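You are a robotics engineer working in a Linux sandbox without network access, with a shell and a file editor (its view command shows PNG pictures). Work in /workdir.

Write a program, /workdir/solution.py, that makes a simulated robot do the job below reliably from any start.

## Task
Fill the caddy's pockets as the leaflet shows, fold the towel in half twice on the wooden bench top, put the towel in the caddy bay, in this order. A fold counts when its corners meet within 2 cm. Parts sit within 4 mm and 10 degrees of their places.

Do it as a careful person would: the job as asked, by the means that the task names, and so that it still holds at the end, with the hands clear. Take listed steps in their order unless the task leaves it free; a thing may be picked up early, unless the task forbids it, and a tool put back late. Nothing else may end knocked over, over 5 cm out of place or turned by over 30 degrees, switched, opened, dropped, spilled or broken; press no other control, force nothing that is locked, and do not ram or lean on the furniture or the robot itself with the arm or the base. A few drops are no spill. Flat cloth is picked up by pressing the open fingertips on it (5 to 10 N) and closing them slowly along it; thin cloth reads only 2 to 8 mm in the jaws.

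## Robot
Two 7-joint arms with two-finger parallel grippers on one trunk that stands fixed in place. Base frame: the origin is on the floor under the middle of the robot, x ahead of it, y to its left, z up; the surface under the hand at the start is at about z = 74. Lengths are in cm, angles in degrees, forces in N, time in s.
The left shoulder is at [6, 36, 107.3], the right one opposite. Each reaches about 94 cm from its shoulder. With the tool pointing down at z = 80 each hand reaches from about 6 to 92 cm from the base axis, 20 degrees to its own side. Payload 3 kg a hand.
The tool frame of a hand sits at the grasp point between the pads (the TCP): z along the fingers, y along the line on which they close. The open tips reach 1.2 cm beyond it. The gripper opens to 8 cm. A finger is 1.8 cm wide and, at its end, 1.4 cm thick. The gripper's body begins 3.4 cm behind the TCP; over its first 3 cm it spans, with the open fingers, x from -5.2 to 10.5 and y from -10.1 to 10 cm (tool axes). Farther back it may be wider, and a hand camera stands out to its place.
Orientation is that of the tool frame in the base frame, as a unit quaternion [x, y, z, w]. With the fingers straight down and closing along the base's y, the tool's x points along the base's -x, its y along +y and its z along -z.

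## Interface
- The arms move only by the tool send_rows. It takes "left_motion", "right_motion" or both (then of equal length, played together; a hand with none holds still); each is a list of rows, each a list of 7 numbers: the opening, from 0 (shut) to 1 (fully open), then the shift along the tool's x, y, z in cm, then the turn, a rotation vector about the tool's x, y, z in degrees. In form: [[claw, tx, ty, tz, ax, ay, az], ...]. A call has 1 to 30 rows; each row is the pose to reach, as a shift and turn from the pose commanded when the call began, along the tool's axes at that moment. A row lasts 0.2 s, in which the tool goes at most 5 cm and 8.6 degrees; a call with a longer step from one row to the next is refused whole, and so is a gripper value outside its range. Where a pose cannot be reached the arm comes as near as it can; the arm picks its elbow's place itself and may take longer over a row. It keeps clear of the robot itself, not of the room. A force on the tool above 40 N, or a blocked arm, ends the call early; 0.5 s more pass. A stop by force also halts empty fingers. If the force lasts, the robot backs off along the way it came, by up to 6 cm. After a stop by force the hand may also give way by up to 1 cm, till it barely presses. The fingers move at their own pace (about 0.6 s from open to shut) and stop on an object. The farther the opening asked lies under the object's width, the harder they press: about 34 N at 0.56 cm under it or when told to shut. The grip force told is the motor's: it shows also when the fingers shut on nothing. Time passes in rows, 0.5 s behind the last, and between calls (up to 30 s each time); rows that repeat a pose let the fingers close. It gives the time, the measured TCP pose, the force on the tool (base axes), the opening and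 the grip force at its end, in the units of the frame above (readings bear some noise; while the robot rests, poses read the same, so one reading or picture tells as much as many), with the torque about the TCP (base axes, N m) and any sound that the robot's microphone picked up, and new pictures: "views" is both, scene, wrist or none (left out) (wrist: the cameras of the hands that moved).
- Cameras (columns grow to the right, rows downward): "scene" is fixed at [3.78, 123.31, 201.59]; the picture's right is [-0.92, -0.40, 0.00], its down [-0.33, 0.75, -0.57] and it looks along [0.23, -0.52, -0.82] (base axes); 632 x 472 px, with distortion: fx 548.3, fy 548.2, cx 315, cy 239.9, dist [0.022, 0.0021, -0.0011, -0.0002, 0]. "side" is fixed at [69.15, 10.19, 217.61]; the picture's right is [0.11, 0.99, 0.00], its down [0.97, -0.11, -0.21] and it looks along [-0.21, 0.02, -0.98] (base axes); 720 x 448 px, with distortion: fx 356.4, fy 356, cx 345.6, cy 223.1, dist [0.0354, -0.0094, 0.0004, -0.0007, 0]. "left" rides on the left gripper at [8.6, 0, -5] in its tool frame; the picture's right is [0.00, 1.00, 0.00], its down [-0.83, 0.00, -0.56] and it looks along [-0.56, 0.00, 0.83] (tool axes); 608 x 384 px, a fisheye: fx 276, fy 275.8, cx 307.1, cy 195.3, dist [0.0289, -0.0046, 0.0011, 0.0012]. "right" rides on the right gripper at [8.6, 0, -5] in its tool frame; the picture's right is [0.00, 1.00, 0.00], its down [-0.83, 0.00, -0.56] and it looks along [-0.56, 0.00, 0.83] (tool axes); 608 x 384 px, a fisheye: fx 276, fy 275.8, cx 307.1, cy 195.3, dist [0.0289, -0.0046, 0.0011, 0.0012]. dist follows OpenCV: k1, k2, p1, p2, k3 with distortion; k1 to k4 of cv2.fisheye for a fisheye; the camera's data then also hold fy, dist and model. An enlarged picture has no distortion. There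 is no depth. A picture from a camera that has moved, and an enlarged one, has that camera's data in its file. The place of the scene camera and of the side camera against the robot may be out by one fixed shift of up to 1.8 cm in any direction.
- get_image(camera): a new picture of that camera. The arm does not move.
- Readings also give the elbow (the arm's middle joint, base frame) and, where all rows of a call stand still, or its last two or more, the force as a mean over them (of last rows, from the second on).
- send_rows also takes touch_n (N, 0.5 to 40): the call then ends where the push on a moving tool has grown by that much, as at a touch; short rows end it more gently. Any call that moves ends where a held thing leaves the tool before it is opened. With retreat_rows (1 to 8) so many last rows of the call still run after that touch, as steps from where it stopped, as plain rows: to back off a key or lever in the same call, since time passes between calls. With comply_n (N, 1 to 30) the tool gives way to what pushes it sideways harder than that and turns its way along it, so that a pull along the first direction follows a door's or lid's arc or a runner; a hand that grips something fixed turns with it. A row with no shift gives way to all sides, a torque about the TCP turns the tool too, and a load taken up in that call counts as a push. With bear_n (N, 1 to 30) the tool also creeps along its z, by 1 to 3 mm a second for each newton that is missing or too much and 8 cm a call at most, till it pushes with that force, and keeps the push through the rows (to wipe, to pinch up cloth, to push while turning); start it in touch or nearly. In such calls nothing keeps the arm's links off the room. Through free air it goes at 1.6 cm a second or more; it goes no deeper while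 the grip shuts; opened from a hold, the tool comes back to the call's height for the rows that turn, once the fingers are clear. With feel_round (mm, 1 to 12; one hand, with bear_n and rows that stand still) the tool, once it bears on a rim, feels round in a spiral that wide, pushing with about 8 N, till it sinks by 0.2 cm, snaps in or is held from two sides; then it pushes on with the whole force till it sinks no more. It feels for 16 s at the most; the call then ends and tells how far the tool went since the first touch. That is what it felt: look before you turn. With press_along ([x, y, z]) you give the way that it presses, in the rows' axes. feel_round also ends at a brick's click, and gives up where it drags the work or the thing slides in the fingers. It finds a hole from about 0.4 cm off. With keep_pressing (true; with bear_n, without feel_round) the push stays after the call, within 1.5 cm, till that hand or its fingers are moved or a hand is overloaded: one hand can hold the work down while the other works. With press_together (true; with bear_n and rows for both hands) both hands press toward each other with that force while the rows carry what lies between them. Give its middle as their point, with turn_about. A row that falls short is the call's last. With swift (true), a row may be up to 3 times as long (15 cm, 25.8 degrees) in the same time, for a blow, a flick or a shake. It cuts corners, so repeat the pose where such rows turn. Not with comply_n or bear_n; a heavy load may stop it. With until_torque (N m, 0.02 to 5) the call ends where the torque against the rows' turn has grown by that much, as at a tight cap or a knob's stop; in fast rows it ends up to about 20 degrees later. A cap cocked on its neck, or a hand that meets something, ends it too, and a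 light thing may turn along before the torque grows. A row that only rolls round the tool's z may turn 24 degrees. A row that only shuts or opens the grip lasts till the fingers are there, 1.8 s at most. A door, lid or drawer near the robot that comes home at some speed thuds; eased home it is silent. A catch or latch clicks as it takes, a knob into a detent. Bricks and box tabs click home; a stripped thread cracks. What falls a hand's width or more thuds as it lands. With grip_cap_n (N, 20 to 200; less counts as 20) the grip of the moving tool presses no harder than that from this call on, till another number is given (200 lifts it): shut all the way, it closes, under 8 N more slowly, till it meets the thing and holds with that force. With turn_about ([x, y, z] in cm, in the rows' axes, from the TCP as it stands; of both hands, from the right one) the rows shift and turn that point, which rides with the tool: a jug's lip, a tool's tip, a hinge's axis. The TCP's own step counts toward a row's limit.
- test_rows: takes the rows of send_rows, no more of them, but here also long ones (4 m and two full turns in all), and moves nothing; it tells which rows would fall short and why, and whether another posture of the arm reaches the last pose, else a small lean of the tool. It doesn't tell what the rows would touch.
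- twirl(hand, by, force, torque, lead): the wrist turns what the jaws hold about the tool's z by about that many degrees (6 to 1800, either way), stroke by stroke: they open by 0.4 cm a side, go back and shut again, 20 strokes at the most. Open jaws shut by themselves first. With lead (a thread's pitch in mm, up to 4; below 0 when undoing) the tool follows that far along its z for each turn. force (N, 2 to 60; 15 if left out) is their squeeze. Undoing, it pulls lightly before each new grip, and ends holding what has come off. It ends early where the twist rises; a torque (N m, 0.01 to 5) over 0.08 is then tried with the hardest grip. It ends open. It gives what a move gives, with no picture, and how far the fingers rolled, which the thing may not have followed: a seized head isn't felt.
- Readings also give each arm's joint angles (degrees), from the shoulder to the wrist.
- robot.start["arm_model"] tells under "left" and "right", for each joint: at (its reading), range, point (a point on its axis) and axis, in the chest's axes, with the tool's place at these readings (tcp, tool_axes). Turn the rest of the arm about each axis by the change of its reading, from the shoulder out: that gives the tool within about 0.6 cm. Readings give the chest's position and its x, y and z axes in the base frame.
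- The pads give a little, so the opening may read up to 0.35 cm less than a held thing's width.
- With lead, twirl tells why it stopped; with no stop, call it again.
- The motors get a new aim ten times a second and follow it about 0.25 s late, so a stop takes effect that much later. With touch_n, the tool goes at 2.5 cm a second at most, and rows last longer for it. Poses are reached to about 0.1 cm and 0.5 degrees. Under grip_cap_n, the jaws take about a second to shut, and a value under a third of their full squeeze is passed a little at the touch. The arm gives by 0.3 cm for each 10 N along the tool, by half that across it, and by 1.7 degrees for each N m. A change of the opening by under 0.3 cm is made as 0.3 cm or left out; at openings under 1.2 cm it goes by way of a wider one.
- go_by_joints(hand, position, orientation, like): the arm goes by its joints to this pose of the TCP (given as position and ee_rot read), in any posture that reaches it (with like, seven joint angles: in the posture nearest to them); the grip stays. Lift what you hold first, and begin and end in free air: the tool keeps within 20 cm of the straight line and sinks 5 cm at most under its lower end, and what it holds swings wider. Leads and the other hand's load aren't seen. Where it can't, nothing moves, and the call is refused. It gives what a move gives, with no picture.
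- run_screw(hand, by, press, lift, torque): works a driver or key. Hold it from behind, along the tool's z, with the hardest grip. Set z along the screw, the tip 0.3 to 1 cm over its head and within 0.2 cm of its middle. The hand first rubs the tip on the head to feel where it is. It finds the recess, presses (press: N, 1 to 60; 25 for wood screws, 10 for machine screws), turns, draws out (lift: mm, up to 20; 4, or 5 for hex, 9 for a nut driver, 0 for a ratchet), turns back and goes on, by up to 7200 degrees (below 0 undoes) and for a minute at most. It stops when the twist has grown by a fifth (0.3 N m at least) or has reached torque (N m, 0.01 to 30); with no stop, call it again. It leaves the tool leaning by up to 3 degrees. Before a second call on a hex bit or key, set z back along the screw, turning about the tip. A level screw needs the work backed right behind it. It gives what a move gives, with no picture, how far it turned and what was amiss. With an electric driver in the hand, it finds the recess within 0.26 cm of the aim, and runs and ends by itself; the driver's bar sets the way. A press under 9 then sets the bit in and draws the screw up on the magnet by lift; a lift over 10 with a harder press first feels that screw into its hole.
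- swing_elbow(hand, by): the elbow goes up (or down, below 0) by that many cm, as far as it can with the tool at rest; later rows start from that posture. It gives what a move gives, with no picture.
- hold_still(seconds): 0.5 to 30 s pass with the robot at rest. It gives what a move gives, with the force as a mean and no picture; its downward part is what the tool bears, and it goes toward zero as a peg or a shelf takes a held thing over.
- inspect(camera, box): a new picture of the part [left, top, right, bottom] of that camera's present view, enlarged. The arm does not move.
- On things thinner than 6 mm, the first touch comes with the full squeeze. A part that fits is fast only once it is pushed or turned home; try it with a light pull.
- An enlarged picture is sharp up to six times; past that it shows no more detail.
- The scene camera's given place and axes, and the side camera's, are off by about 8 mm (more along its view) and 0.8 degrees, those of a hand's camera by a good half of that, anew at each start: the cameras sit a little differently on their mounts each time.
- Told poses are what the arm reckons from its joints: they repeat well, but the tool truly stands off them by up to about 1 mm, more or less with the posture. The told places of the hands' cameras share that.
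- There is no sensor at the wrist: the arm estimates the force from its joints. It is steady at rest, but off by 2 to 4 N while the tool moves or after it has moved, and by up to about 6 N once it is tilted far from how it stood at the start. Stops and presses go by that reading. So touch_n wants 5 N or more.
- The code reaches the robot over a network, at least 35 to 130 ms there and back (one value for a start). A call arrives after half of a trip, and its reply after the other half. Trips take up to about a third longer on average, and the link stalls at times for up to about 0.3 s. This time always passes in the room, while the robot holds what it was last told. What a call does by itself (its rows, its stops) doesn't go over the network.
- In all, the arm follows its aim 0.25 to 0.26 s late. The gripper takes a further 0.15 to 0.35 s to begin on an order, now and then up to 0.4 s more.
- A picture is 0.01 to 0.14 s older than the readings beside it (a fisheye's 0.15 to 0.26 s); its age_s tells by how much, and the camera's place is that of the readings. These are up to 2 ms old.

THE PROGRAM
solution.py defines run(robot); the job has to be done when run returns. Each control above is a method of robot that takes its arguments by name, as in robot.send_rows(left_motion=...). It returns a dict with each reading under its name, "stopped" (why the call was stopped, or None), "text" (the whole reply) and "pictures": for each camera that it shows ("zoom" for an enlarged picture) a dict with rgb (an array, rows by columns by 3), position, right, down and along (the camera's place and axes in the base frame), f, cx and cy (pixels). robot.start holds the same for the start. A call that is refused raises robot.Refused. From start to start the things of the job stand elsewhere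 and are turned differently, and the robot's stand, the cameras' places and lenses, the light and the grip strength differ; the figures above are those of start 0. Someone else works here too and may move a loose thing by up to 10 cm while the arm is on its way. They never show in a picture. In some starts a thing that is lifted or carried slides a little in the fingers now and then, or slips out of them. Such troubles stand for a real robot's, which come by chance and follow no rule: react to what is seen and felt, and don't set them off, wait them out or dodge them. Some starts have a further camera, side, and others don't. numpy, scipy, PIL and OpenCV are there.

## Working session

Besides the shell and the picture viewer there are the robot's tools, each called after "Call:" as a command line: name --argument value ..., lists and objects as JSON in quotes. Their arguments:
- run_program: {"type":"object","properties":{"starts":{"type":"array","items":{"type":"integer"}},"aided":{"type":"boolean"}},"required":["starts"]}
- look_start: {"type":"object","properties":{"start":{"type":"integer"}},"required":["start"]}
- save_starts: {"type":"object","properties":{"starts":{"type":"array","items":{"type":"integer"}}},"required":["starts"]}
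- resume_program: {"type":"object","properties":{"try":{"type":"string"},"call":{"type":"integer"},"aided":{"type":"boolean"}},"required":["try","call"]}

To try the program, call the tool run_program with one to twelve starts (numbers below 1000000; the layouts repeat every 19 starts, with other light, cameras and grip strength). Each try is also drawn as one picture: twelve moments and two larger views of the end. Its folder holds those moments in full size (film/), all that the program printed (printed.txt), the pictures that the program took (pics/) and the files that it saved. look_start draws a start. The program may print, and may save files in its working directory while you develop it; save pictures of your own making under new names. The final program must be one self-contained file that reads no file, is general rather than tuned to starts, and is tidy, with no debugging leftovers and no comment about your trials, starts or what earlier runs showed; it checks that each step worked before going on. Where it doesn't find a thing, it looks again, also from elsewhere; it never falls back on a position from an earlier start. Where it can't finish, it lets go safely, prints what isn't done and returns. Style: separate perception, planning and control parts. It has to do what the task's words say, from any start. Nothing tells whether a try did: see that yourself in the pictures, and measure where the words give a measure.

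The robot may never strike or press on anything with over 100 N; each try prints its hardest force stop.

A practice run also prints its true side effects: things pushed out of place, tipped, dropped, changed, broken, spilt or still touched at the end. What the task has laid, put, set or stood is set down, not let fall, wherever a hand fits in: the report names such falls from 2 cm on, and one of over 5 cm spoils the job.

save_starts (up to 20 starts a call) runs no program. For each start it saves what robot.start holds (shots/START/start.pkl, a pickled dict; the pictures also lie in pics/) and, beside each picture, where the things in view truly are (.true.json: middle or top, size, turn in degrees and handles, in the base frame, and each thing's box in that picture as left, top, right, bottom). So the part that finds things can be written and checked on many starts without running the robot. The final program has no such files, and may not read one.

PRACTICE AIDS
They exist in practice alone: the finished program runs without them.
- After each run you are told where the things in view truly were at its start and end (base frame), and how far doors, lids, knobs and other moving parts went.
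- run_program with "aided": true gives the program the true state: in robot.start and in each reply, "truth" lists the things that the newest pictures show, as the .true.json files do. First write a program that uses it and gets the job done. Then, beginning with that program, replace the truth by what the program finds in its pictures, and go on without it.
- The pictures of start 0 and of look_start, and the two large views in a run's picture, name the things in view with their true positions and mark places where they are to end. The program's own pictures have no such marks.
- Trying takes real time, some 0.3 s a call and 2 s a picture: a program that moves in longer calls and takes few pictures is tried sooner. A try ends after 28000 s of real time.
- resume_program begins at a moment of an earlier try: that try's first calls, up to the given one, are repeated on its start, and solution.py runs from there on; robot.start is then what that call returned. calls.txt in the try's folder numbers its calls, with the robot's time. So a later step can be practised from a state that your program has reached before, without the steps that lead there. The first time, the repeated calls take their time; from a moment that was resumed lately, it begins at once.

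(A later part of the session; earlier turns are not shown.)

Call:
run_program --starts '[57,58,63,64,65,66,69,70,71,73,74,75]' --aided true

```text
start 57: the program ran to its end; ended at 664 s after 362 calls; force stops 1, the hardest at 40 N; side effects: none; picture: runs/094_start57/film.png
truly, at the start (base frame, cm): spare servo middle [42.7, -13.2, 77.2], turned -90.0 degrees; grease pot middle [53.1, -10.1, 77.6], turned -118.0 degrees; fuse case middle [38.1, -13.2, 77.3], turned -90.0 degrees; spare motor middle [47.7, -13.2, 78.5], turned -90.0 degrees; purple cell middle [62.9, -11.0, 78.6], turned -90.0 degrees; purple cell middle [62.9, -15.4, 78.6], turned -90.0 degrees; battery pack middle [54.4, -23.1, 75.0], turned -175.0 degrees; towel middle [50.5, 39.5, 76.1], its own corners [[55.9, 37.6, 74.1], [53.2, 50.4, 75.6], [51.2, 48.2, 74.1], [39.9, 30.4, 74.1]], 25% lying open; wooden bench top top [67.5, 37.0, 74.0], turned 90.0 degrees; caddy bay top [50.5, 13.0, 74.6], turned -90.0 degrees; spares board middle [50.5, -13.2, 75.2], turned -90.0 degrees; pit caddy middle [50.5, 9.0, 75.5], turned -90.0 degrees; pit kit leaflet middle [80.0, 23.4, 87.3], turned -94.0 degrees; green fuse middle [73.9, -50.7, 76.7], turned -90.0 degrees; team t-shirt middle [78.5, 60.8, 76.6], its own corners (two of the hem, then the upper outer ends) [[84.0, 63.1, 74.6], [81.4, 58.5, 74.2], [77.6, 64.2, 74.1], [78.6, 46.2, 74.7]], the middle of its top edge [74.5, 57.0, 74.2], 20% lying open; cube relay middle [62.7, -51.1, 76.9], turned -90.0 degrees
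truly, at the end (base frame, cm): spare servo middle [42.7, -13.2, 77.2], turned -90.0 degrees; grease pot middle [53.1, -10.1, 77.6], turned -118.0 degrees; fuse case middle [38.1, -13.2, 77.3], turned -90.0 degrees; spare motor middle [47.7, -13.2, 78.5], turned -90.0 degrees; purple cell middle [62.9, -11.0, 78.6], turned -90.0 degrees; purple cell middle [62.9, -15.4, 78.6], turned -90.0 degrees; battery pack middle [54.4, -23.1, 75.0], turned -175.0 degrees; towel middle [48.5, 48.4, 75.6], its own corners [[52.6, 41.8, 75.1], [44.6, 38.1, 74.1], [46.3, 48.9, 74.1], [48.3, 62.9, 75.3]], 33% lying open; wooden bench top top [67.5, 37.0, 74.0], turned 90.0 degrees; caddy bay top [50.5, 13.0, 74.6], turned -90.0 degrees; folded team t-shirt middle [50.7, 78.2, 77.1], turned -78.0 degrees; folded team t-shirt middle [51.6, 79.3, 75.0], turned -82.0 degrees; team t-shirt middle [78.5, 60.8, 76.6], its own corners (two of the hem, then the upper outer ends) [[84.0, 63.1, 74.6], [81.4, 58.5, 74.2], [77.6, 64.2, 74.1], [78.6, 46.2, 74.7]], the middle of its top edge [74.5, 57.0, 74.2], 20% lying open; spares board middle [50.5, -13.2, 75.2], turned -90.0 degrees; pit caddy middle [50.5, 9.0, 75.5], turned -90.0 degrees; processor module middle [57.1, -52.8, 76.4], turned -90.0 degrees

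start 58: the program ran to its end; ended at 677 s after 382 calls; force stops 0; side effects: none; picture: runs/094_start58/film.png
truly, at the start (base frame, cm): spare servo middle [42.7, -13.2, 77.2], turned -90.0 degrees; grease pot middle [53.1, -13.2, 77.6], turned -90.0 degrees; fuse case middle [33.2, -6.3, 75.1], turned 42.0 degrees; spare motor middle [47.6, -10.3, 78.5], turned -105.0 degrees; purple cell middle [62.9, -11.0, 78.6], turned -90.0 degrees; purple cell middle [62.9, -15.4, 78.6], turned -90.0 degrees; battery pack middle [58.0, -13.2, 78.7], turned -90.0 degrees; towel middle [54.8, 45.4, 75.9], its own corners [[59.0, 45.1, 74.1], [61.9, 56.2, 74.1], [54.7, 58.2, 74.1], [41.8, 39.1, 74.1]], 31% lying open; wooden bench top top [67.5, 37.0, 74.0], turned 90.0 degrees; caddy bay top [50.5, 13.0, 74.6], turned -90.0 degrees; spares board middle [50.5, -13.2, 75.2], turned -90.0 degrees; pit caddy middle [50.5, 9.0, 75.5], turned -90.0 degrees; pit kit leaflet middle [79.9, 22.0, 87.3], turned -86.0 degrees
truly, at the end (base frame, cm): spare servo middle [42.7, -13.2, 77.2], turned -90.0 degrees; grease pot middle [53.1, -13.2, 77.6], turned -90.0 degrees; fuse case middle [33.2, -6.3, 75.1], turned 42.0 degrees; spare motor middle [47.6, -10.3, 78.5], turned -105.0 degrees; purple cell middle [62.9, -11.0, 78.6], turned -90.0 degrees; purple cell middle [62.9, -15.4, 78.6], turned -90.0 degrees; battery pack middle [58.0, -13.2, 78.7], turned -90.0 degrees; towel middle [49.2, 44.3, 74.3], its own corners [[37.0, 64.5, 74.1], [57.2, 60.7, 77.9], [59.2, 25.9, 76.8], [36.9, 26.6, 75.9]], 83% lying open; wooden bench top top [67.5, 37.0, 74.0], turned 90.0 degrees; caddy bay top [50.5, 13.0, 74.6], turned -90.0 degrees; folded team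 t-shirt middle [48.9, 77.7, 77.1], turned -89.0 degrees; team t-shirt middle [78.5, 60.8, 76.6], its own corners (two of the hem, then the upper outer ends) [[84.0, 63.1, 74.6], [81.4, 58.5, 74.2], [77.6, 64.2, 74.1], [78.6, 46.2, 74.7]], the middle of its top edge [74.5, 57.0, 74.2], 20% lying open; folded team t-shirt middle [49.8, 78.2, 75.0], turned -91.0 degrees; spares board middle [50.5, -13.2, 75.2], turned -90.0 degrees; pit caddy middle [50.5, 9.0, 75.5], turned -90.0 degrees; processor module middle [57.1, -52.8, 76.4], turned -90.0 degrees

start 63: the program ran to its end; ended at 679 s after 305 calls; force stops 1, the hardest at 40 N; side effects: shop towel is still touched; picture: runs/094_start63/film.png
truly, at the start (base frame, cm): spare servo middle [42.7, -13.2, 77.2], turned -90.0 degrees; grease pot middle [59.2, -13.7, 77.6], turned -150.0 degrees; fuse case middle [39.9, -21.4, 75.1], turned 18.0 degrees; spare motor middle [69.5, -22.0, 75.8], turned 43.0 degrees; purple cell middle [58.5, -8.9, 78.6], turned -13.0 degrees; purple cell middle [54.3, -17.5, 78.6], turned -76.0 degrees; battery pack middle [47.5, -12.7, 78.7], turned -95.0 degrees; towel middle [46.9, 39.3, 76.2], its own corners [[51.7, 39.6, 74.1], [49.4, 50.8, 74.1], [49.2, 47.7, 76.1], [37.5, 30.6, 74.1]], 24% lying open; wooden bench top top [67.5, 37.0, 74.0], turned 90.0 degrees; caddy bay top [50.5, 13.0, 74.6], turned -90.0 degrees; spares board middle [50.5, -13.2, 75.2], turned -90.0 degrees; pit caddy middle [50.5, 9.0, 75.5], turned -90.0 degrees; pit kit leaflet middle [77.9, 23.6, 87.3], turned -90.0 degrees
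truly, at the end (base frame, cm): spare servo middle [42.7, -13.2, 77.2], turned -90.0 degrees; grease pot middle [59.2, -13.7, 77.6], turned -150.0 degrees; fuse case middle [39.9, -21.4, 75.1], turned 18.0 degrees; spare motor middle [69.5, -22.0, 75.8], turned 43.0 degrees; purple cell middle [58.5, -8.9, 78.6], turned -13.0 degrees; purple cell middle [54.3, -17.5, 78.6], turned -76.0 degrees; battery pack middle [47.5, -12.7, 78.7], turned -95.0 degrees; towel middle [55.6, 47.7, 74.8], its own corners [[57.6, 52.7, 74.1], [56.2, 55.9, 74.9], [57.9, 26.8, 75.0], [42.9, 38.8, 75.7]], 46% lying open; wooden bench top top [67.5, 37.0, 74.0], turned 90.0 degrees; caddy bay top [50.5, 13.0, 74.6], turned -90.0 degrees; folded team t-shirt middle [48.9, 77.7, 77.1], turned -89.0 degrees; team t-shirt middle [78.5, 60.8, 76.6], its own corners (two of the hem, then the upper outer ends) [[84.0, 63.1, 74.6], [81.4, 58.5, 74.2], [77.6, 64.2, 74.1], [78.6, 46.2, 74.7]], the middle of its top edge [74.5, 57.0, 74.2], 20% lying open; pit kit leaflet middle [77.9, 23.6, 87.3], turned -90.0 degrees; folded team t-shirt middle [49.8, 78.2, 75.0], turned -91.0 degrees; pit caddy middle [50.5, 9.0, 75.5], turned -90.0 degrees; finger jig middle [68.5, 44.0, 42.2], turned -90.0 degrees

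start 64: the program ran to its end; ended at 604 s after 297 calls; force stops 0; side effects: none; picture: runs/094_start64/film.png
truly, at the start (base frame, cm): spare servo middle [42.7, -13.2, 77.2], turned -90.0 degrees; grease pot middle [53.1, -13.2, 77.6], turned -90.0 degrees; fuse case middle [32.6, -18.9, 75.1], turned 84.0 degrees; spare motor middle [36.4, -9.1, 78.5], turned 101.0 degrees; purple cell middle [62.9, -11.0, 78.6], turned -90.0 degrees; purple cell middle [67.8, -24.7, 75.0], turned 66.0 degrees; battery pack middle [59.1, -13.4, 78.7], turned -90.0 degrees; towel middle [51.6, 42.7, 75.9], its own corners [[55.8, 40.5, 74.1], [55.6, 52.7, 74.1], [52.4, 51.8, 74.1], [41.0, 37.0, 74.1]], 29% lying open; wooden bench top top [67.5, 37.0, 74.0], turned 90.0 degrees; caddy bay top [50.5, 12.9, 74.6], turned -90.0 degrees; pit caddy middle [50.5, 9.0, 75.5], turned -90.0 degrees; spares board middle [50.5, -13.2, 75.2], turned -90.0 degrees; pit kit leaflet middle [81.6, 22.0, 87.3], turned -81.0 degrees
truly, at the end (base frame, cm): spare servo middle [42.7, -13.2, 77.2], turned -90.0 degrees; grease pot middle [53.1, -13.2, 77.6], turned -90.0 degrees; fuse case middle [32.6, -18.9, 75.1], turned 84.0 degrees; spare motor middle [36.4, -9.1, 78.5], turned 101.0 degrees; purple cell middle [62.9, -11.0, 78.6], turned -90.0 degrees; purple cell middle [67.8, -24.7, 75.0], turned 66.0 degrees; battery pack middle [59.1, -13.4, 78.7], turned -90.0 degrees; towel middle [49.1, 13.0, 75.0], its own corners [[58.2, 6.4, 75.1], [57.8, 6.1, 74.8], [58.1, 7.5, 76.8], [58.3, 7.3, 76.2]], 28% lying open; wooden bench top top [67.5, 37.0, 74.0], turned 90.0 degrees; caddy bay top [50.5, 12.9, 74.6], turned -90.0 degrees; pit caddy middle [50.5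, 9.0, 75.5], turned -90.0 degrees; spares board middle [50.5, -13.2, 75.2], turned -90.0 degrees; processor module middle [57.1, -52.8, 76.4], turned -90.0 degrees; pit kit leaflet middle [81.6, 22.0, 87.3], turned -81.0 degrees; cube relay middle [62.7, -51.2, 76.9], turned -90.0 degrees

start 65: the program ran to its end; ended at 646 s after 368 calls; force stops 0; side effects: none; picture: runs/094_start65/film.png
truly, at the start (base frame, cm): spare servo middle [42.7, -23.2, 77.2], turned -90.0 degrees; grease pot middle [53.1, -23.2, 77.6], turned -90.0 degrees; fuse case middle [38.1, -23.2, 77.3], turned -90.0 degrees; spare motor middle [47.7, -23.2, 78.5], turned -90.0 degrees; purple cell middle [62.9, -21.0, 78.6], turned -90.0 degrees; purple cell middle [53.6, -19.1, 78.6], turned 79.0 degrees; battery pack middle [59.0, -27.6, 78.7], turned 101.0 degrees; towel middle [52.0, 27.7, 76.4], its own corners [[56.3, 28.8, 74.1], [54.0, 37.5, 77.1], [54.2, 24.8, 80.7], [42.1, 21.7, 74.1]], 24% lying open; wooden bench top top [67.5, 27.0, 74.0], turned 90.0 degrees; caddy bay top [50.5, 2.9, 74.6], turned -90.0 degrees; spares board middle [50.5, -23.2, 75.2], turned -90.0 degrees; pit caddy middle [50.5, -1.0, 75.5], turned -90.0 degrees; pit kit leaflet middle [79.2, 14.2, 87.3], turned -90.0 degrees; team t-shirt middle [78.5, 50.8, 76.6], its own corners (two of the hem, then the upper outer ends) [[84.0, 53.1, 74.6], [81.4, 48.4, 74.2], [77.6, 54.2, 74.1], [78.7, 36.2, 74.7]], the middle of its top edge [74.5, 47.0, 74.2], 20% lying open
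truly, at the end (base frame, cm): spare servo middle [42.7, -23.2, 77.2], turned -90.0 degrees; grease pot middle [53.1, -23.2, 77.6], turned -90.0 degrees; fuse case middle [38.1, -23.2, 77.3], turned -90.0 degrees; spare motor middle [47.7, -23.2, 78.5], turned -90.0 degrees; purple cell middle [62.9, -21.0, 78.6], turned -90.0 degrees; purple cell middle [53.6, -19.1, 78.6], turned 79.0 degrees; battery pack middle [59.0, -27.6, 78.7], turned 101.0 degrees; towel middle [53.2, 34.5, 74.8], its own corners [[37.7, 48.4, 74.1], [57.4, 50.7, 75.5], [63.5, 17.2, 74.5], [62.5, 22.0, 74.1]], 53% lying open; wooden bench top top [67.5, 27.0, 74.0], turned 90.0 degrees; caddy bay top [50.5, 2.9, 74.6], turned -90.0 degrees; team t-shirt middle [78.5, 50.8, 76.6], its own corners (two of the hem, then the upper outer ends) [[84.0, 53.1, 74.6], [81.4, 48.4, 74.2], [77.6, 54.2, 74.1], [78.7, 36.2, 74.7]], the middle of its top edge [74.5, 47.0, 74.2], 20% lying open; folded team t-shirt middle [49.0, 67.7, 77.1], turned -89.0 degrees; folded team t-shirt middle [49.8, 68.2, 75.0], turned -91.0 degrees; spares board middle [50.5, -23.2, 75.2], turned -90.0 degrees; pit caddy middle [50.5, -1.0, 75.5], turned -90.0 degrees; pit kit leaflet middle [79.2, 14.2, 87.3], turned -90.0 degrees

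start 66: the program ran to its end; ended at 667 s after 358 calls; force stops 0; side effects: none; picture: runs/094_start66/film.png
truly, at the start (base frame, cm): spare servo middle [42.7, -3.2, 77.2], turned -90.0 degrees; grease pot middle [53.1, -3.2, 77.6], turned -90.0 degrees; fuse case middle [38.1, -3.2, 77.3], turned -90.0 degrees; spare motor middle [47.7, -3.2, 78.5], turned -90.0 degrees; purple cell middle [54.4, 3.9, 77.5], turned 73.0 degrees; purple cell middle [49.1, -11.2, 75.0], turned -1.0 degrees; battery pack middle [68.1, -12.8, 75.0], turned -156.0 degrees; towel middle [52.3, 48.5, 76.1], its own corners [[57.5, 46.5, 74.1], [57.4, 59.9, 77.2], [48.6, 55.7, 74.1], [42.9, 38.4, 74.1]], 27% lying open; wooden bench top top [67.5, 47.0, 74.0], turned 90.0 degrees; caddy bay top [50.5, 23.0, 74.6], turned -90.0 degrees; spares board middle [50.5, -3.2, 75.2], turned -90.0 degrees; pit caddy middle [50.5, 19.0, 75.5], turned -90.0 degrees; pit kit leaflet middle [79.4, 30.6, 87.3], turned -93.0 degrees
truly, at the end (base frame, cm): spare servo middle [42.7, -3.2, 77.2], turned -90.0 degrees; grease pot middle [53.1, -3.2, 77.6], turned -90.0 degrees; fuse case middle [38.1, -3.2, 77.3], turned -90.0 degrees; spare motor middle [47.7, -3.2, 78.5], turned -90.0 degrees; purple cell middle [54.4, 3.9, 77.5], turned 73.0 degrees; purple cell middle [49.1, -11.2, 75.0], turned -1.0 degrees; battery pack middle [68.1, -12.8, 75.0], turned -156.0 degrees; towel middle [48.1, 56.8, 75.4], its own corners [[48.2, 70.3, 77.1], [49.6, 53.1, 75.6], [38.5, 43.4, 74.5], [48.1, 50.4, 74.1]], 29% lying open; wooden bench top top [67.5, 47.0, 74.0], turned 90.0 degrees; caddy bay top [50.5, 23.0, 74.6], turned -90.0 degrees; folded team t-shirt middle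 [49.0, 87.7, 77.1], turned -89.0 degrees; folded team t-shirt middle [49.8, 88.2, 75.0], turned -91.0 degrees; spares board middle [50.5, -3.2, 75.2], turned -90.0 degrees; team t-shirt middle [78.5, 70.8, 76.6], its own corners (two of the hem, then the upper outer ends) [[84.0, 73.1, 74.6], [81.4, 68.4, 74.2], [77.6, 74.2, 74.1], [78.7, 56.2, 74.7]], the middle of its top edge [74.5, 67.0, 74.2], 20% lying open; pit caddy middle [50.5, 19.0, 75.5], turned -90.0 degrees; processor module middle [57.1, -42.8, 76.4], turned -90.0 degrees

start 69: the program ran to its end; ended at 653 s after 309 calls; force stops 0; side effects: shop towel is still touched; picture: runs/094_start69/film.png
truly, at the start (base frame, cm): spare servo middle [39.8, -6.8, 76.4], turned -180.0 degrees; grease pot middle [53.1, -13.2, 77.6], turned -90.0 degrees; fuse case middle [35.8, -16.2, 77.3], turned 150.0 degrees; spare motor middle [42.5, -14.8, 78.5], turned -131.0 degrees; purple cell middle [62.9, -11.0, 78.6], turned -90.0 degrees; purple cell middle [62.9, -15.4, 78.6], turned -90.0 degrees; battery pack middle [58.0, -13.2, 78.7], turned -90.0 degrees; towel middle [48.8, 39.6, 76.0], its own corners [[53.9, 40.0, 74.1], [57.4, 47.2, 76.4], [52.7, 42.4, 78.2], [37.4, 31.2, 74.1]], 25% lying open; wooden bench top top [67.5, 37.0, 74.0], turned 90.0 degrees; caddy bay top [50.5, 13.0, 74.6], turned -90.0 degrees; spares board middle [50.5, -13.2, 75.2], turned -90.0 degrees; pit caddy middle [50.5, 9.0, 75.5], turned -90.0 degrees; pit kit leaflet middle [79.9, 21.7, 87.3], turned -88.0 degrees
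truly, at the end (base frame, cm): spare servo middle [39.8, -6.8, 76.4], turned -180.0 degrees; grease pot middle [53.1, -13.2, 77.6], turned -90.0 degrees; fuse case middle [35.8, -16.2, 77.3], turned 150.0 degrees; spare motor middle [42.5, -14.8, 78.5], turned -131.0 degrees; purple cell middle [62.9, -11.0, 78.6], turned -90.0 degrees; purple cell middle [62.9, -15.4, 78.6], turned -90.0 degrees; battery pack middle [58.0, -13.2, 78.7], turned -90.0 degrees; towel middle [54.0, 44.7, 74.8], its own corners [[37.9, 35.7, 74.1], [57.7, 24.5, 77.1], [45.1, 55.0, 74.1], [56.5, 59.7, 77.0]], 50% lying open; wooden bench top top [67.5, 37.0, 74.0], turned 90.0 degrees; caddy bay top [50.5, 13.0, 74.6], turned -90.0 degrees; team t-shirt middle [78.5, 60.8, 76.6], its own corners (two of the hem, then the upper outer ends) [[84.0, 63.1, 74.6], [81.4, 58.5, 74.2], [77.6, 64.2, 74.1], [78.6, 46.2, 74.7]], the middle of its top edge [74.5, 57.0, 74.2], 20% lying open; folded team t-shirt middle [48.9, 77.7, 77.1], turned -89.0 degrees; folded team t-shirt middle [49.8, 78.2, 75.0], turned -91.0 degrees; pit caddy middle [50.5, 9.0, 75.5], turned -90.0 degrees; pit kit leaflet middle [79.9, 21.7, 87.3], turned -88.0 degrees; spares board middle [50.5, -13.2, 75.2], turned -90.0 degrees

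start 70: the program ran to its end; ended at 653 s after 324 calls; force stops 1, the hardest at 40 N; side effects: shop towel is still touched; picture: runs/094_start70/film.png
truly, at the start (base frame, cm): spare servo middle [42.5, -12.8, 77.2], turned -92.0 degrees; grease pot middle [52.9, -13.2, 77.6], turned -92.0 degrees; fuse case middle [37.8, -10.3, 77.3], turned -15.0 degrees; spare motor middle [47.5, -13.0, 78.5], turned -92.0 degrees; purple cell middle [62.8, -11.3, 78.6], turned -92.0 degrees; purple cell middle [47.1, -17.2, 78.6], turned 81.0 degrees; battery pack middle [59.5, -23.0, 75.0], turned -15.0 degrees; towel middle [50.4, 42.2, 76.0], its own corners [[55.4, 40.7, 74.1], [54.8, 53.3, 75.1], [52.4, 50.8, 74.1], [38.9, 32.9, 74.1]], 29% lying open; wooden bench top top [67.5, 37.0, 74.0], turned 90.0 degrees; caddy bay top [50.5, 13.0, 74.6], turned -90.0 degrees; pit caddy middle [50.5, 9.0, 75.5], turned -90.0 degrees; spares board middle [50.3, -13.1, 75.2], turned -92.0 degrees; pit kit leaflet middle [80.8, 21.0, 87.3], turned -93.0 degrees
truly, at the end (base frame, cm): spare servo middle [42.5, -12.8, 77.2], turned -92.0 degrees; grease pot middle [52.9, -13.2, 77.6], turned -92.0 degrees; fuse case middle [37.8, -10.3, 77.3], turned -15.0 degrees; spare motor middle [47.5, -13.0, 78.5], turned -92.0 degrees; purple cell middle [62.8, -11.3, 78.6], turned -92.0 degrees; purple cell middle [47.1, -17.2, 78.6], turned 81.0 degrees; battery pack middle [59.5, -23.0, 75.0], turned -15.0 degrees; towel middle [54.7, 37.1, 74.8], its own corners [[62.2, 59.5, 74.1], [49.3, 40.0, 74.1], [43.4, 23.1, 79.5], [58.0, 29.0, 74.8]], 36% lying open; wooden bench top top [67.5, 37.0, 74.0], turned 90.0 degrees; caddy bay top [50.5, 13.0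, 74.6], turned -90.0 degrees; team t-shirt middle [78.5, 60.8, 76.6], its own corners (two of the hem, then the upper outer ends) [[84.0, 63.1, 74.6], [81.4, 58.5, 74.2], [77.6, 64.2, 74.1], [78.6, 46.2, 74.7]], the middle of its top edge [74.5, 57.0, 74.2], 20% lying open; folded team t-shirt middle [49.2, 77.9, 77.1], turned -86.0 degrees; folded team t-shirt middle [50.1, 78.4, 75.0], turned -90.0 degrees; pit kit leaflet middle [80.8, 21.0, 87.3], turned -93.0 degrees; pit caddy middle [50.5, 9.0, 75.5], turned -90.0 degrees; spares board middle [50.3, -13.1, 75.2], turned -92.0 degrees

start 71: the program ran to its end; ended at 695 s after 313 calls; force stops 1, the hardest at 40 N; side effects: none; picture: runs/094_start71/film.png
truly, at the start (base frame, cm): spare servo middle [42.7, -23.8, 77.2], turned -91.0 degrees; grease pot middle [53.1, -23.9, 77.6], turned -91.0 degrees; fuse case middle [36.7, -25.1, 77.3], turned -69.0 degrees; spare motor middle [47.7, -23.9, 78.5], turned -91.0 degrees; purple cell middle [62.9, -21.8, 78.6], turned -91.0 degrees; purple cell middle [50.7, -16.5, 77.2], turned -118.0 degrees; battery pack middle [58.0, -24.0, 78.7], turned -91.0 degrees; towel middle [57.0, 34.0, 75.8], its own corners [[62.0, 33.4, 74.1], [65.2, 42.5, 77.4], [55.6, 47.2, 74.1], [43.9, 26.7, 74.1]], 31% lying open; wooden bench top top [67.5, 27.0, 74.0], turned 90.0 degrees; caddy bay top [50.5, 3.0, 74.6], turned -90.0 degrees; spares board middle [50.5, -23.9, 75.2], turned -91.0 degrees; pit kit leaflet middle [84.4, 12.9, 87.3], turned -86.0 degrees; pit caddy middle [50.5, -0.9, 75.5], turned -90.0 degrees
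truly, at the end (base frame, cm): spare servo middle [42.7, -23.8, 77.2], turned -91.0 degrees; grease pot middle [53.1, -23.9, 77.6], turned -91.0 degrees; fuse case middle [36.7, -25.1, 77.3], turned -69.0 degrees; spare motor middle [47.7, -23.9, 78.5], turned -91.0 degrees; purple cell middle [62.9, -21.8, 78.6], turned -91.0 degrees; purple cell middle [50.7, -16.5, 77.2], turned -118.0 degrees; battery pack middle [58.0, -24.0, 78.7], turned -91.0 degrees; towel middle [47.3, 37.4, 75.3], its own corners [[46.4, 31.7, 75.7], [53.4, 50.8, 75.8], [50.5, 32.8, 74.2], [40.6, 25.7, 74.1]], 32% lying open; wooden bench top top [67.5, 27.0, 74.0], turned 90.0 degrees; caddy bay top [50.5, 3.0, 74.6], turned -90.0 degrees; folded team t-shirt middle [48.9, 67.7, 77.1], turned -89.0 degrees; folded team t-shirt middle [49.8, 68.2, 75.0], turned -91.0 degrees; spares board middle [50.5, -23.9, 75.2], turned -91.0 degrees; team t-shirt middle [78.5, 50.8, 76.6], its own corners (two of the hem, then the upper outer ends) [[84.0, 53.1, 74.6], [81.4, 48.5, 74.2], [77.6, 54.2, 74.1], [78.6, 36.2, 74.7]], the middle of its top edge [74.5, 47.0, 74.2], 20% lying open; pit caddy middle [50.5, -0.9, 75.5], turned -90.0 degrees; processor module middle [57.1, -62.8, 76.4], turned -90.0 degrees

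start 73: the program ran to its end; ended at 827 s after 356 calls; force stops 2, the hardest at 40 N; side effects: none; picture: runs/094_start73/film.png
truly, at the start (base frame, cm): spare servo middle [42.7, -13.2, 77.2], turned -90.0 degrees; grease pot middle [53.1, -13.2, 77.6], turned -90.0 degrees; fuse case middle [36.6, -11.4, 77.3], turned 65.0 degrees; spare motor middle [47.1, -15.7, 78.5], turned 93.0 degrees; purple cell middle [62.9, -11.0, 78.6], turned -90.0 degrees; purple cell middle [55.2, -21.2, 75.0], turned 0.0 degrees; battery pack middle [53.0, -9.0, 78.7], turned -176.0 degrees; towel middle [46.1, 39.3, 76.0], its own corners [[50.5, 39.7, 74.1], [49.5, 50.4, 74.1], [42.8, 51.4, 74.1], [37.3, 29.9, 74.2]], 28% lying open; wooden bench top top [67.5, 37.0, 74.0], turned 90.0 degrees; caddy bay top [50.5, 12.9, 74.6], turned -90.0 degrees; spares board middle [50.5, -13.2, 75.2], turned -90.0 degrees; pit caddy middle [50.5, 9.0, 75.5], turned -90.0 degrees; pit kit leaflet middle [81.2, 23.5, 87.3], turned -86.0 degrees; team t-shirt middle [78.5, 60.8, 76.6], its own corners (two of the hem, then the upper outer ends) [[84.0, 63.1, 74.6], [81.4, 58.4, 74.2], [77.6, 64.2, 74.1], [78.7, 46.2, 74.7]], the middle of its top edge [74.5, 57.0, 74.2], 20% lying open; cube relay middle [62.7, -51.2, 76.9], turned -90.0 degrees; driver module middle [68.3, -51.4, 76.6], turned -90.0 degrees
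truly, at the end (base frame, cm): spare servo middle [42.7, -13.2, 77.2], turned -90.0 degrees; grease pot middle [53.1, -13.2, 77.6], turned -90.0 degrees; fuse case middle [36.6, -11.4, 77.3], turned 65.0 degrees; spare motor middle [47.1, -15.7, 78.5], turned 93.0 degrees; purple cell middle [62.9, -11.0, 78.6], turned -90.0 degrees; purple cell middle [55.2, -21.2, 75.0], turned 0.0 degrees; battery pack middle [53.0, -9.0, 78.7], turned -176.0 degrees; towel middle [49.9, 13.6, 75.0], its own corners [[59.2, 7.6, 75.7], [59.0, 7.4, 75.7], [59.3, 7.2, 75.1], [58.2, 6.4, 74.7]], 25% lying open; wooden bench top top [67.5, 37.0, 74.0], turned 90.0 degrees; caddy bay top [50.5, 12.9, 74.6], turned -90.0 degrees; pit caddy middle [50.5, 9.0, 75.5], turned -90.0 degrees; spares board middle [50.5, -13.2, 75.2], turned -90.0 degrees; processor module middle [57.1, -52.8, 76.4], turned -90.0 degrees; pit kit leaflet middle [81.2, 23.5, 87.3], turned -86.0 degrees; cube relay middle [62.7, -51.2, 76.9], turned -90.0 degrees

start 74: the program ran to its end; ended at 652 s after 381 calls; force stops 0; side effects: none; picture: runs/094_start74/film.png
truly, at the start (base frame, cm): spare servo middle [42.7, -13.2, 77.2], turned -90.0 degrees; grease pot middle [53.1, -13.2, 77.6], turned -90.0 degrees; fuse case middle [36.0, -10.1, 77.3], turned -146.0 degrees; spare motor middle [52.4, -23.8, 75.8], turned 178.0 degrees; purple cell middle [47.0, -12.0, 78.6], turned -175.0 degrees; purple cell middle [47.9, -21.5, 75.1], turned 1.0 degrees; battery pack middle [58.0, -13.2, 78.7], turned -90.0 degrees; towel middle [46.0, 39.6, 76.1], its own corners [[50.2, 39.3, 74.1], [50.5, 51.5, 74.1], [50.0, 38.8, 79.5], [38.3, 29.1, 74.1]], 26% lying open; wooden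 bench top top [67.5, 37.0, 74.0], turned 90.0 degrees; caddy bay top [50.5, 13.0, 74.6], turned -90.0 degrees; spares board middle [50.5, -13.2, 75.2], turned -90.0 degrees; pit caddy middle [50.5, 9.0, 75.5], turned -90.0 degrees; pit kit leaflet middle [78.4, 23.4, 87.3], turned -90.0 degrees; team t-shirt middle [78.5, 60.8, 76.6], its own corners (two of the hem, then the upper outer ends) [[84.0, 63.1, 74.6], [81.4, 58.5, 74.2], [77.6, 64.2, 74.1], [78.6, 46.2, 74.7]], the middle of its top edge [74.5, 57.0, 74.2], 20% lying open
truly, at the end (base frame, cm): spare servo middle [42.7, -13.2, 77.2], turned -90.0 degrees; grease pot middle [53.1, -13.2, 77.6], turned -90.0 degrees; fuse case middle [36.0, -10.1, 77.3], turned -146.0 degrees; spare motor middle [52.4, -23.8, 75.8], turned 178.0 degrees; purple cell middle [47.0, -12.0, 78.6], turned -175.0 degrees; purple cell middle [47.9, -21.5, 75.1], turned 1.0 degrees; battery pack middle [58.0, -13.2, 78.7], turned -90.0 degrees; towel middle [48.3, 47.8, 74.2], its own corners [[36.1, 68.5, 74.3], [60.0, 63.4, 75.6], [61.2, 27.6, 74.8], [34.5, 29.6, 75.0]], 97% lying open; wooden bench top top [67.5, 37.0, 74.0], turned 90.0 degrees; caddy bay top [50.5, 13.0, 74.6], turned -90.0 degrees; team t-shirt middle [78.5, 60.8, 76.6], its own corners (two of the hem, then the upper outer ends) [[84.0, 63.1, 74.6], [81.4, 58.5, 74.2], [77.6, 64.2, 74.1], [78.6, 46.2, 74.7]], the middle of its top edge [74.5, 57.0, 74.2], 20% lying open; folded team t-shirt middle [48.9, 77.7, 77.1], turned -89.0 degrees; folded team t-shirt middle [49.8, 78.2, 75.0], turned -91.0 degrees; spares board middle [50.5, -13.2, 75.2], turned -90.0 degrees; pit caddy middle [50.5, 9.0, 75.5], turned -90.0 degrees; processor module middle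 [57.1, -52.8, 76.4], turned -90.0 degrees

start 75: the program ran to its end; ended at 545 s after 271 calls; force stops 1, the hardest at 40 N; side effects: none; picture: runs/094_start75/film.png
truly, at the start (base frame, cm): spare servo middle [38.5, -6.8, 76.4], turned 180.0 degrees; grease pot middle [52.3, -10.2, 77.6], turned 83.0 degrees; fuse case middle [32.2, -19.6, 75.1], turned -22.0 degrees; spare motor middle [44.7, -15.4, 78.5], turned -124.0 degrees; purple cell middle [52.6, -16.9, 78.6], turned -178.0 degrees; purple cell middle [62.6, -15.6, 78.6], turned -91.0 degrees; battery pack middle [57.7, -13.3, 78.7], turned -91.0 degrees; towel middle [47.5, 39.1, 76.0], its own corners [[52.8, 39.3, 74.1], [51.1, 50.3, 74.1], [41.3, 51.2, 74.1], [38.8, 31.1, 74.1]], 29% lying open; wooden bench top top [67.5, 37.0, 74.0], turned 90.0 degrees; caddy bay top [50.5, 13.0, 74.6], turned -90.0 degrees; spares board middle [50.3, -13.2, 75.2], turned -91.0 degrees; pit caddy middle [50.5, 9.0, 75.5], turned -90.0 degrees; pit kit leaflet middle [81.4, 23.1, 87.3], turned -91.0 degrees; cube relay middle [62.7, -51.1, 76.9], turned -90.0 degrees; driver module middle [68.3, -51.3, 76.6], turned -90.0 degrees; green fuse middle [73.9, -50.7, 76.7], turned -90.0 degrees
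truly, at the end (base frame, cm): spare servo middle [38.5, -6.8, 76.4], turned 180.0 degrees; grease pot middle [52.3, -10.2, 77.6], turned 83.0 degrees; fuse case middle [32.2, -19.6, 75.1], turned -22.0 degrees; spare motor middle [44.7, -15.4, 78.5], turned -124.0 degrees; purple cell middle [52.6, -16.9, 78.6], turned -178.0 degrees; purple cell middle [62.6, -15.6, 78.6], turned -91.0 degrees; battery pack middle [57.7, -13.3, 78.7], turned -91.0 degrees; towel middle [49.4, 13.4, 75.0], its own corners [[59.3, 7.2, 74.7], [58.5, 7.3, 75.6], [58.3, 6.8, 74.7], [59.1, 8.2, 74.7]], 26% lying open; wooden bench top top [67.5, 37.0, 74.0], turned 90.0 degrees; caddy bay top [50.5, 13.0, 74.6], turned -90.0 degrees; pit caddy middle [50.5, 9.0, 75.5], turned -90.0 degrees; spares board middle [50.3, -13.2, 75.2], turned -91.0 degrees; processor module middle [57.1, -52.8, 76.4], turned -90.0 degrees; pit kit leaflet middle [81.4, 23.1, 87.3], turned -91.0 degrees; cube relay middle [62.7, -51.1, 76.9], turned -90.0 degrees
```

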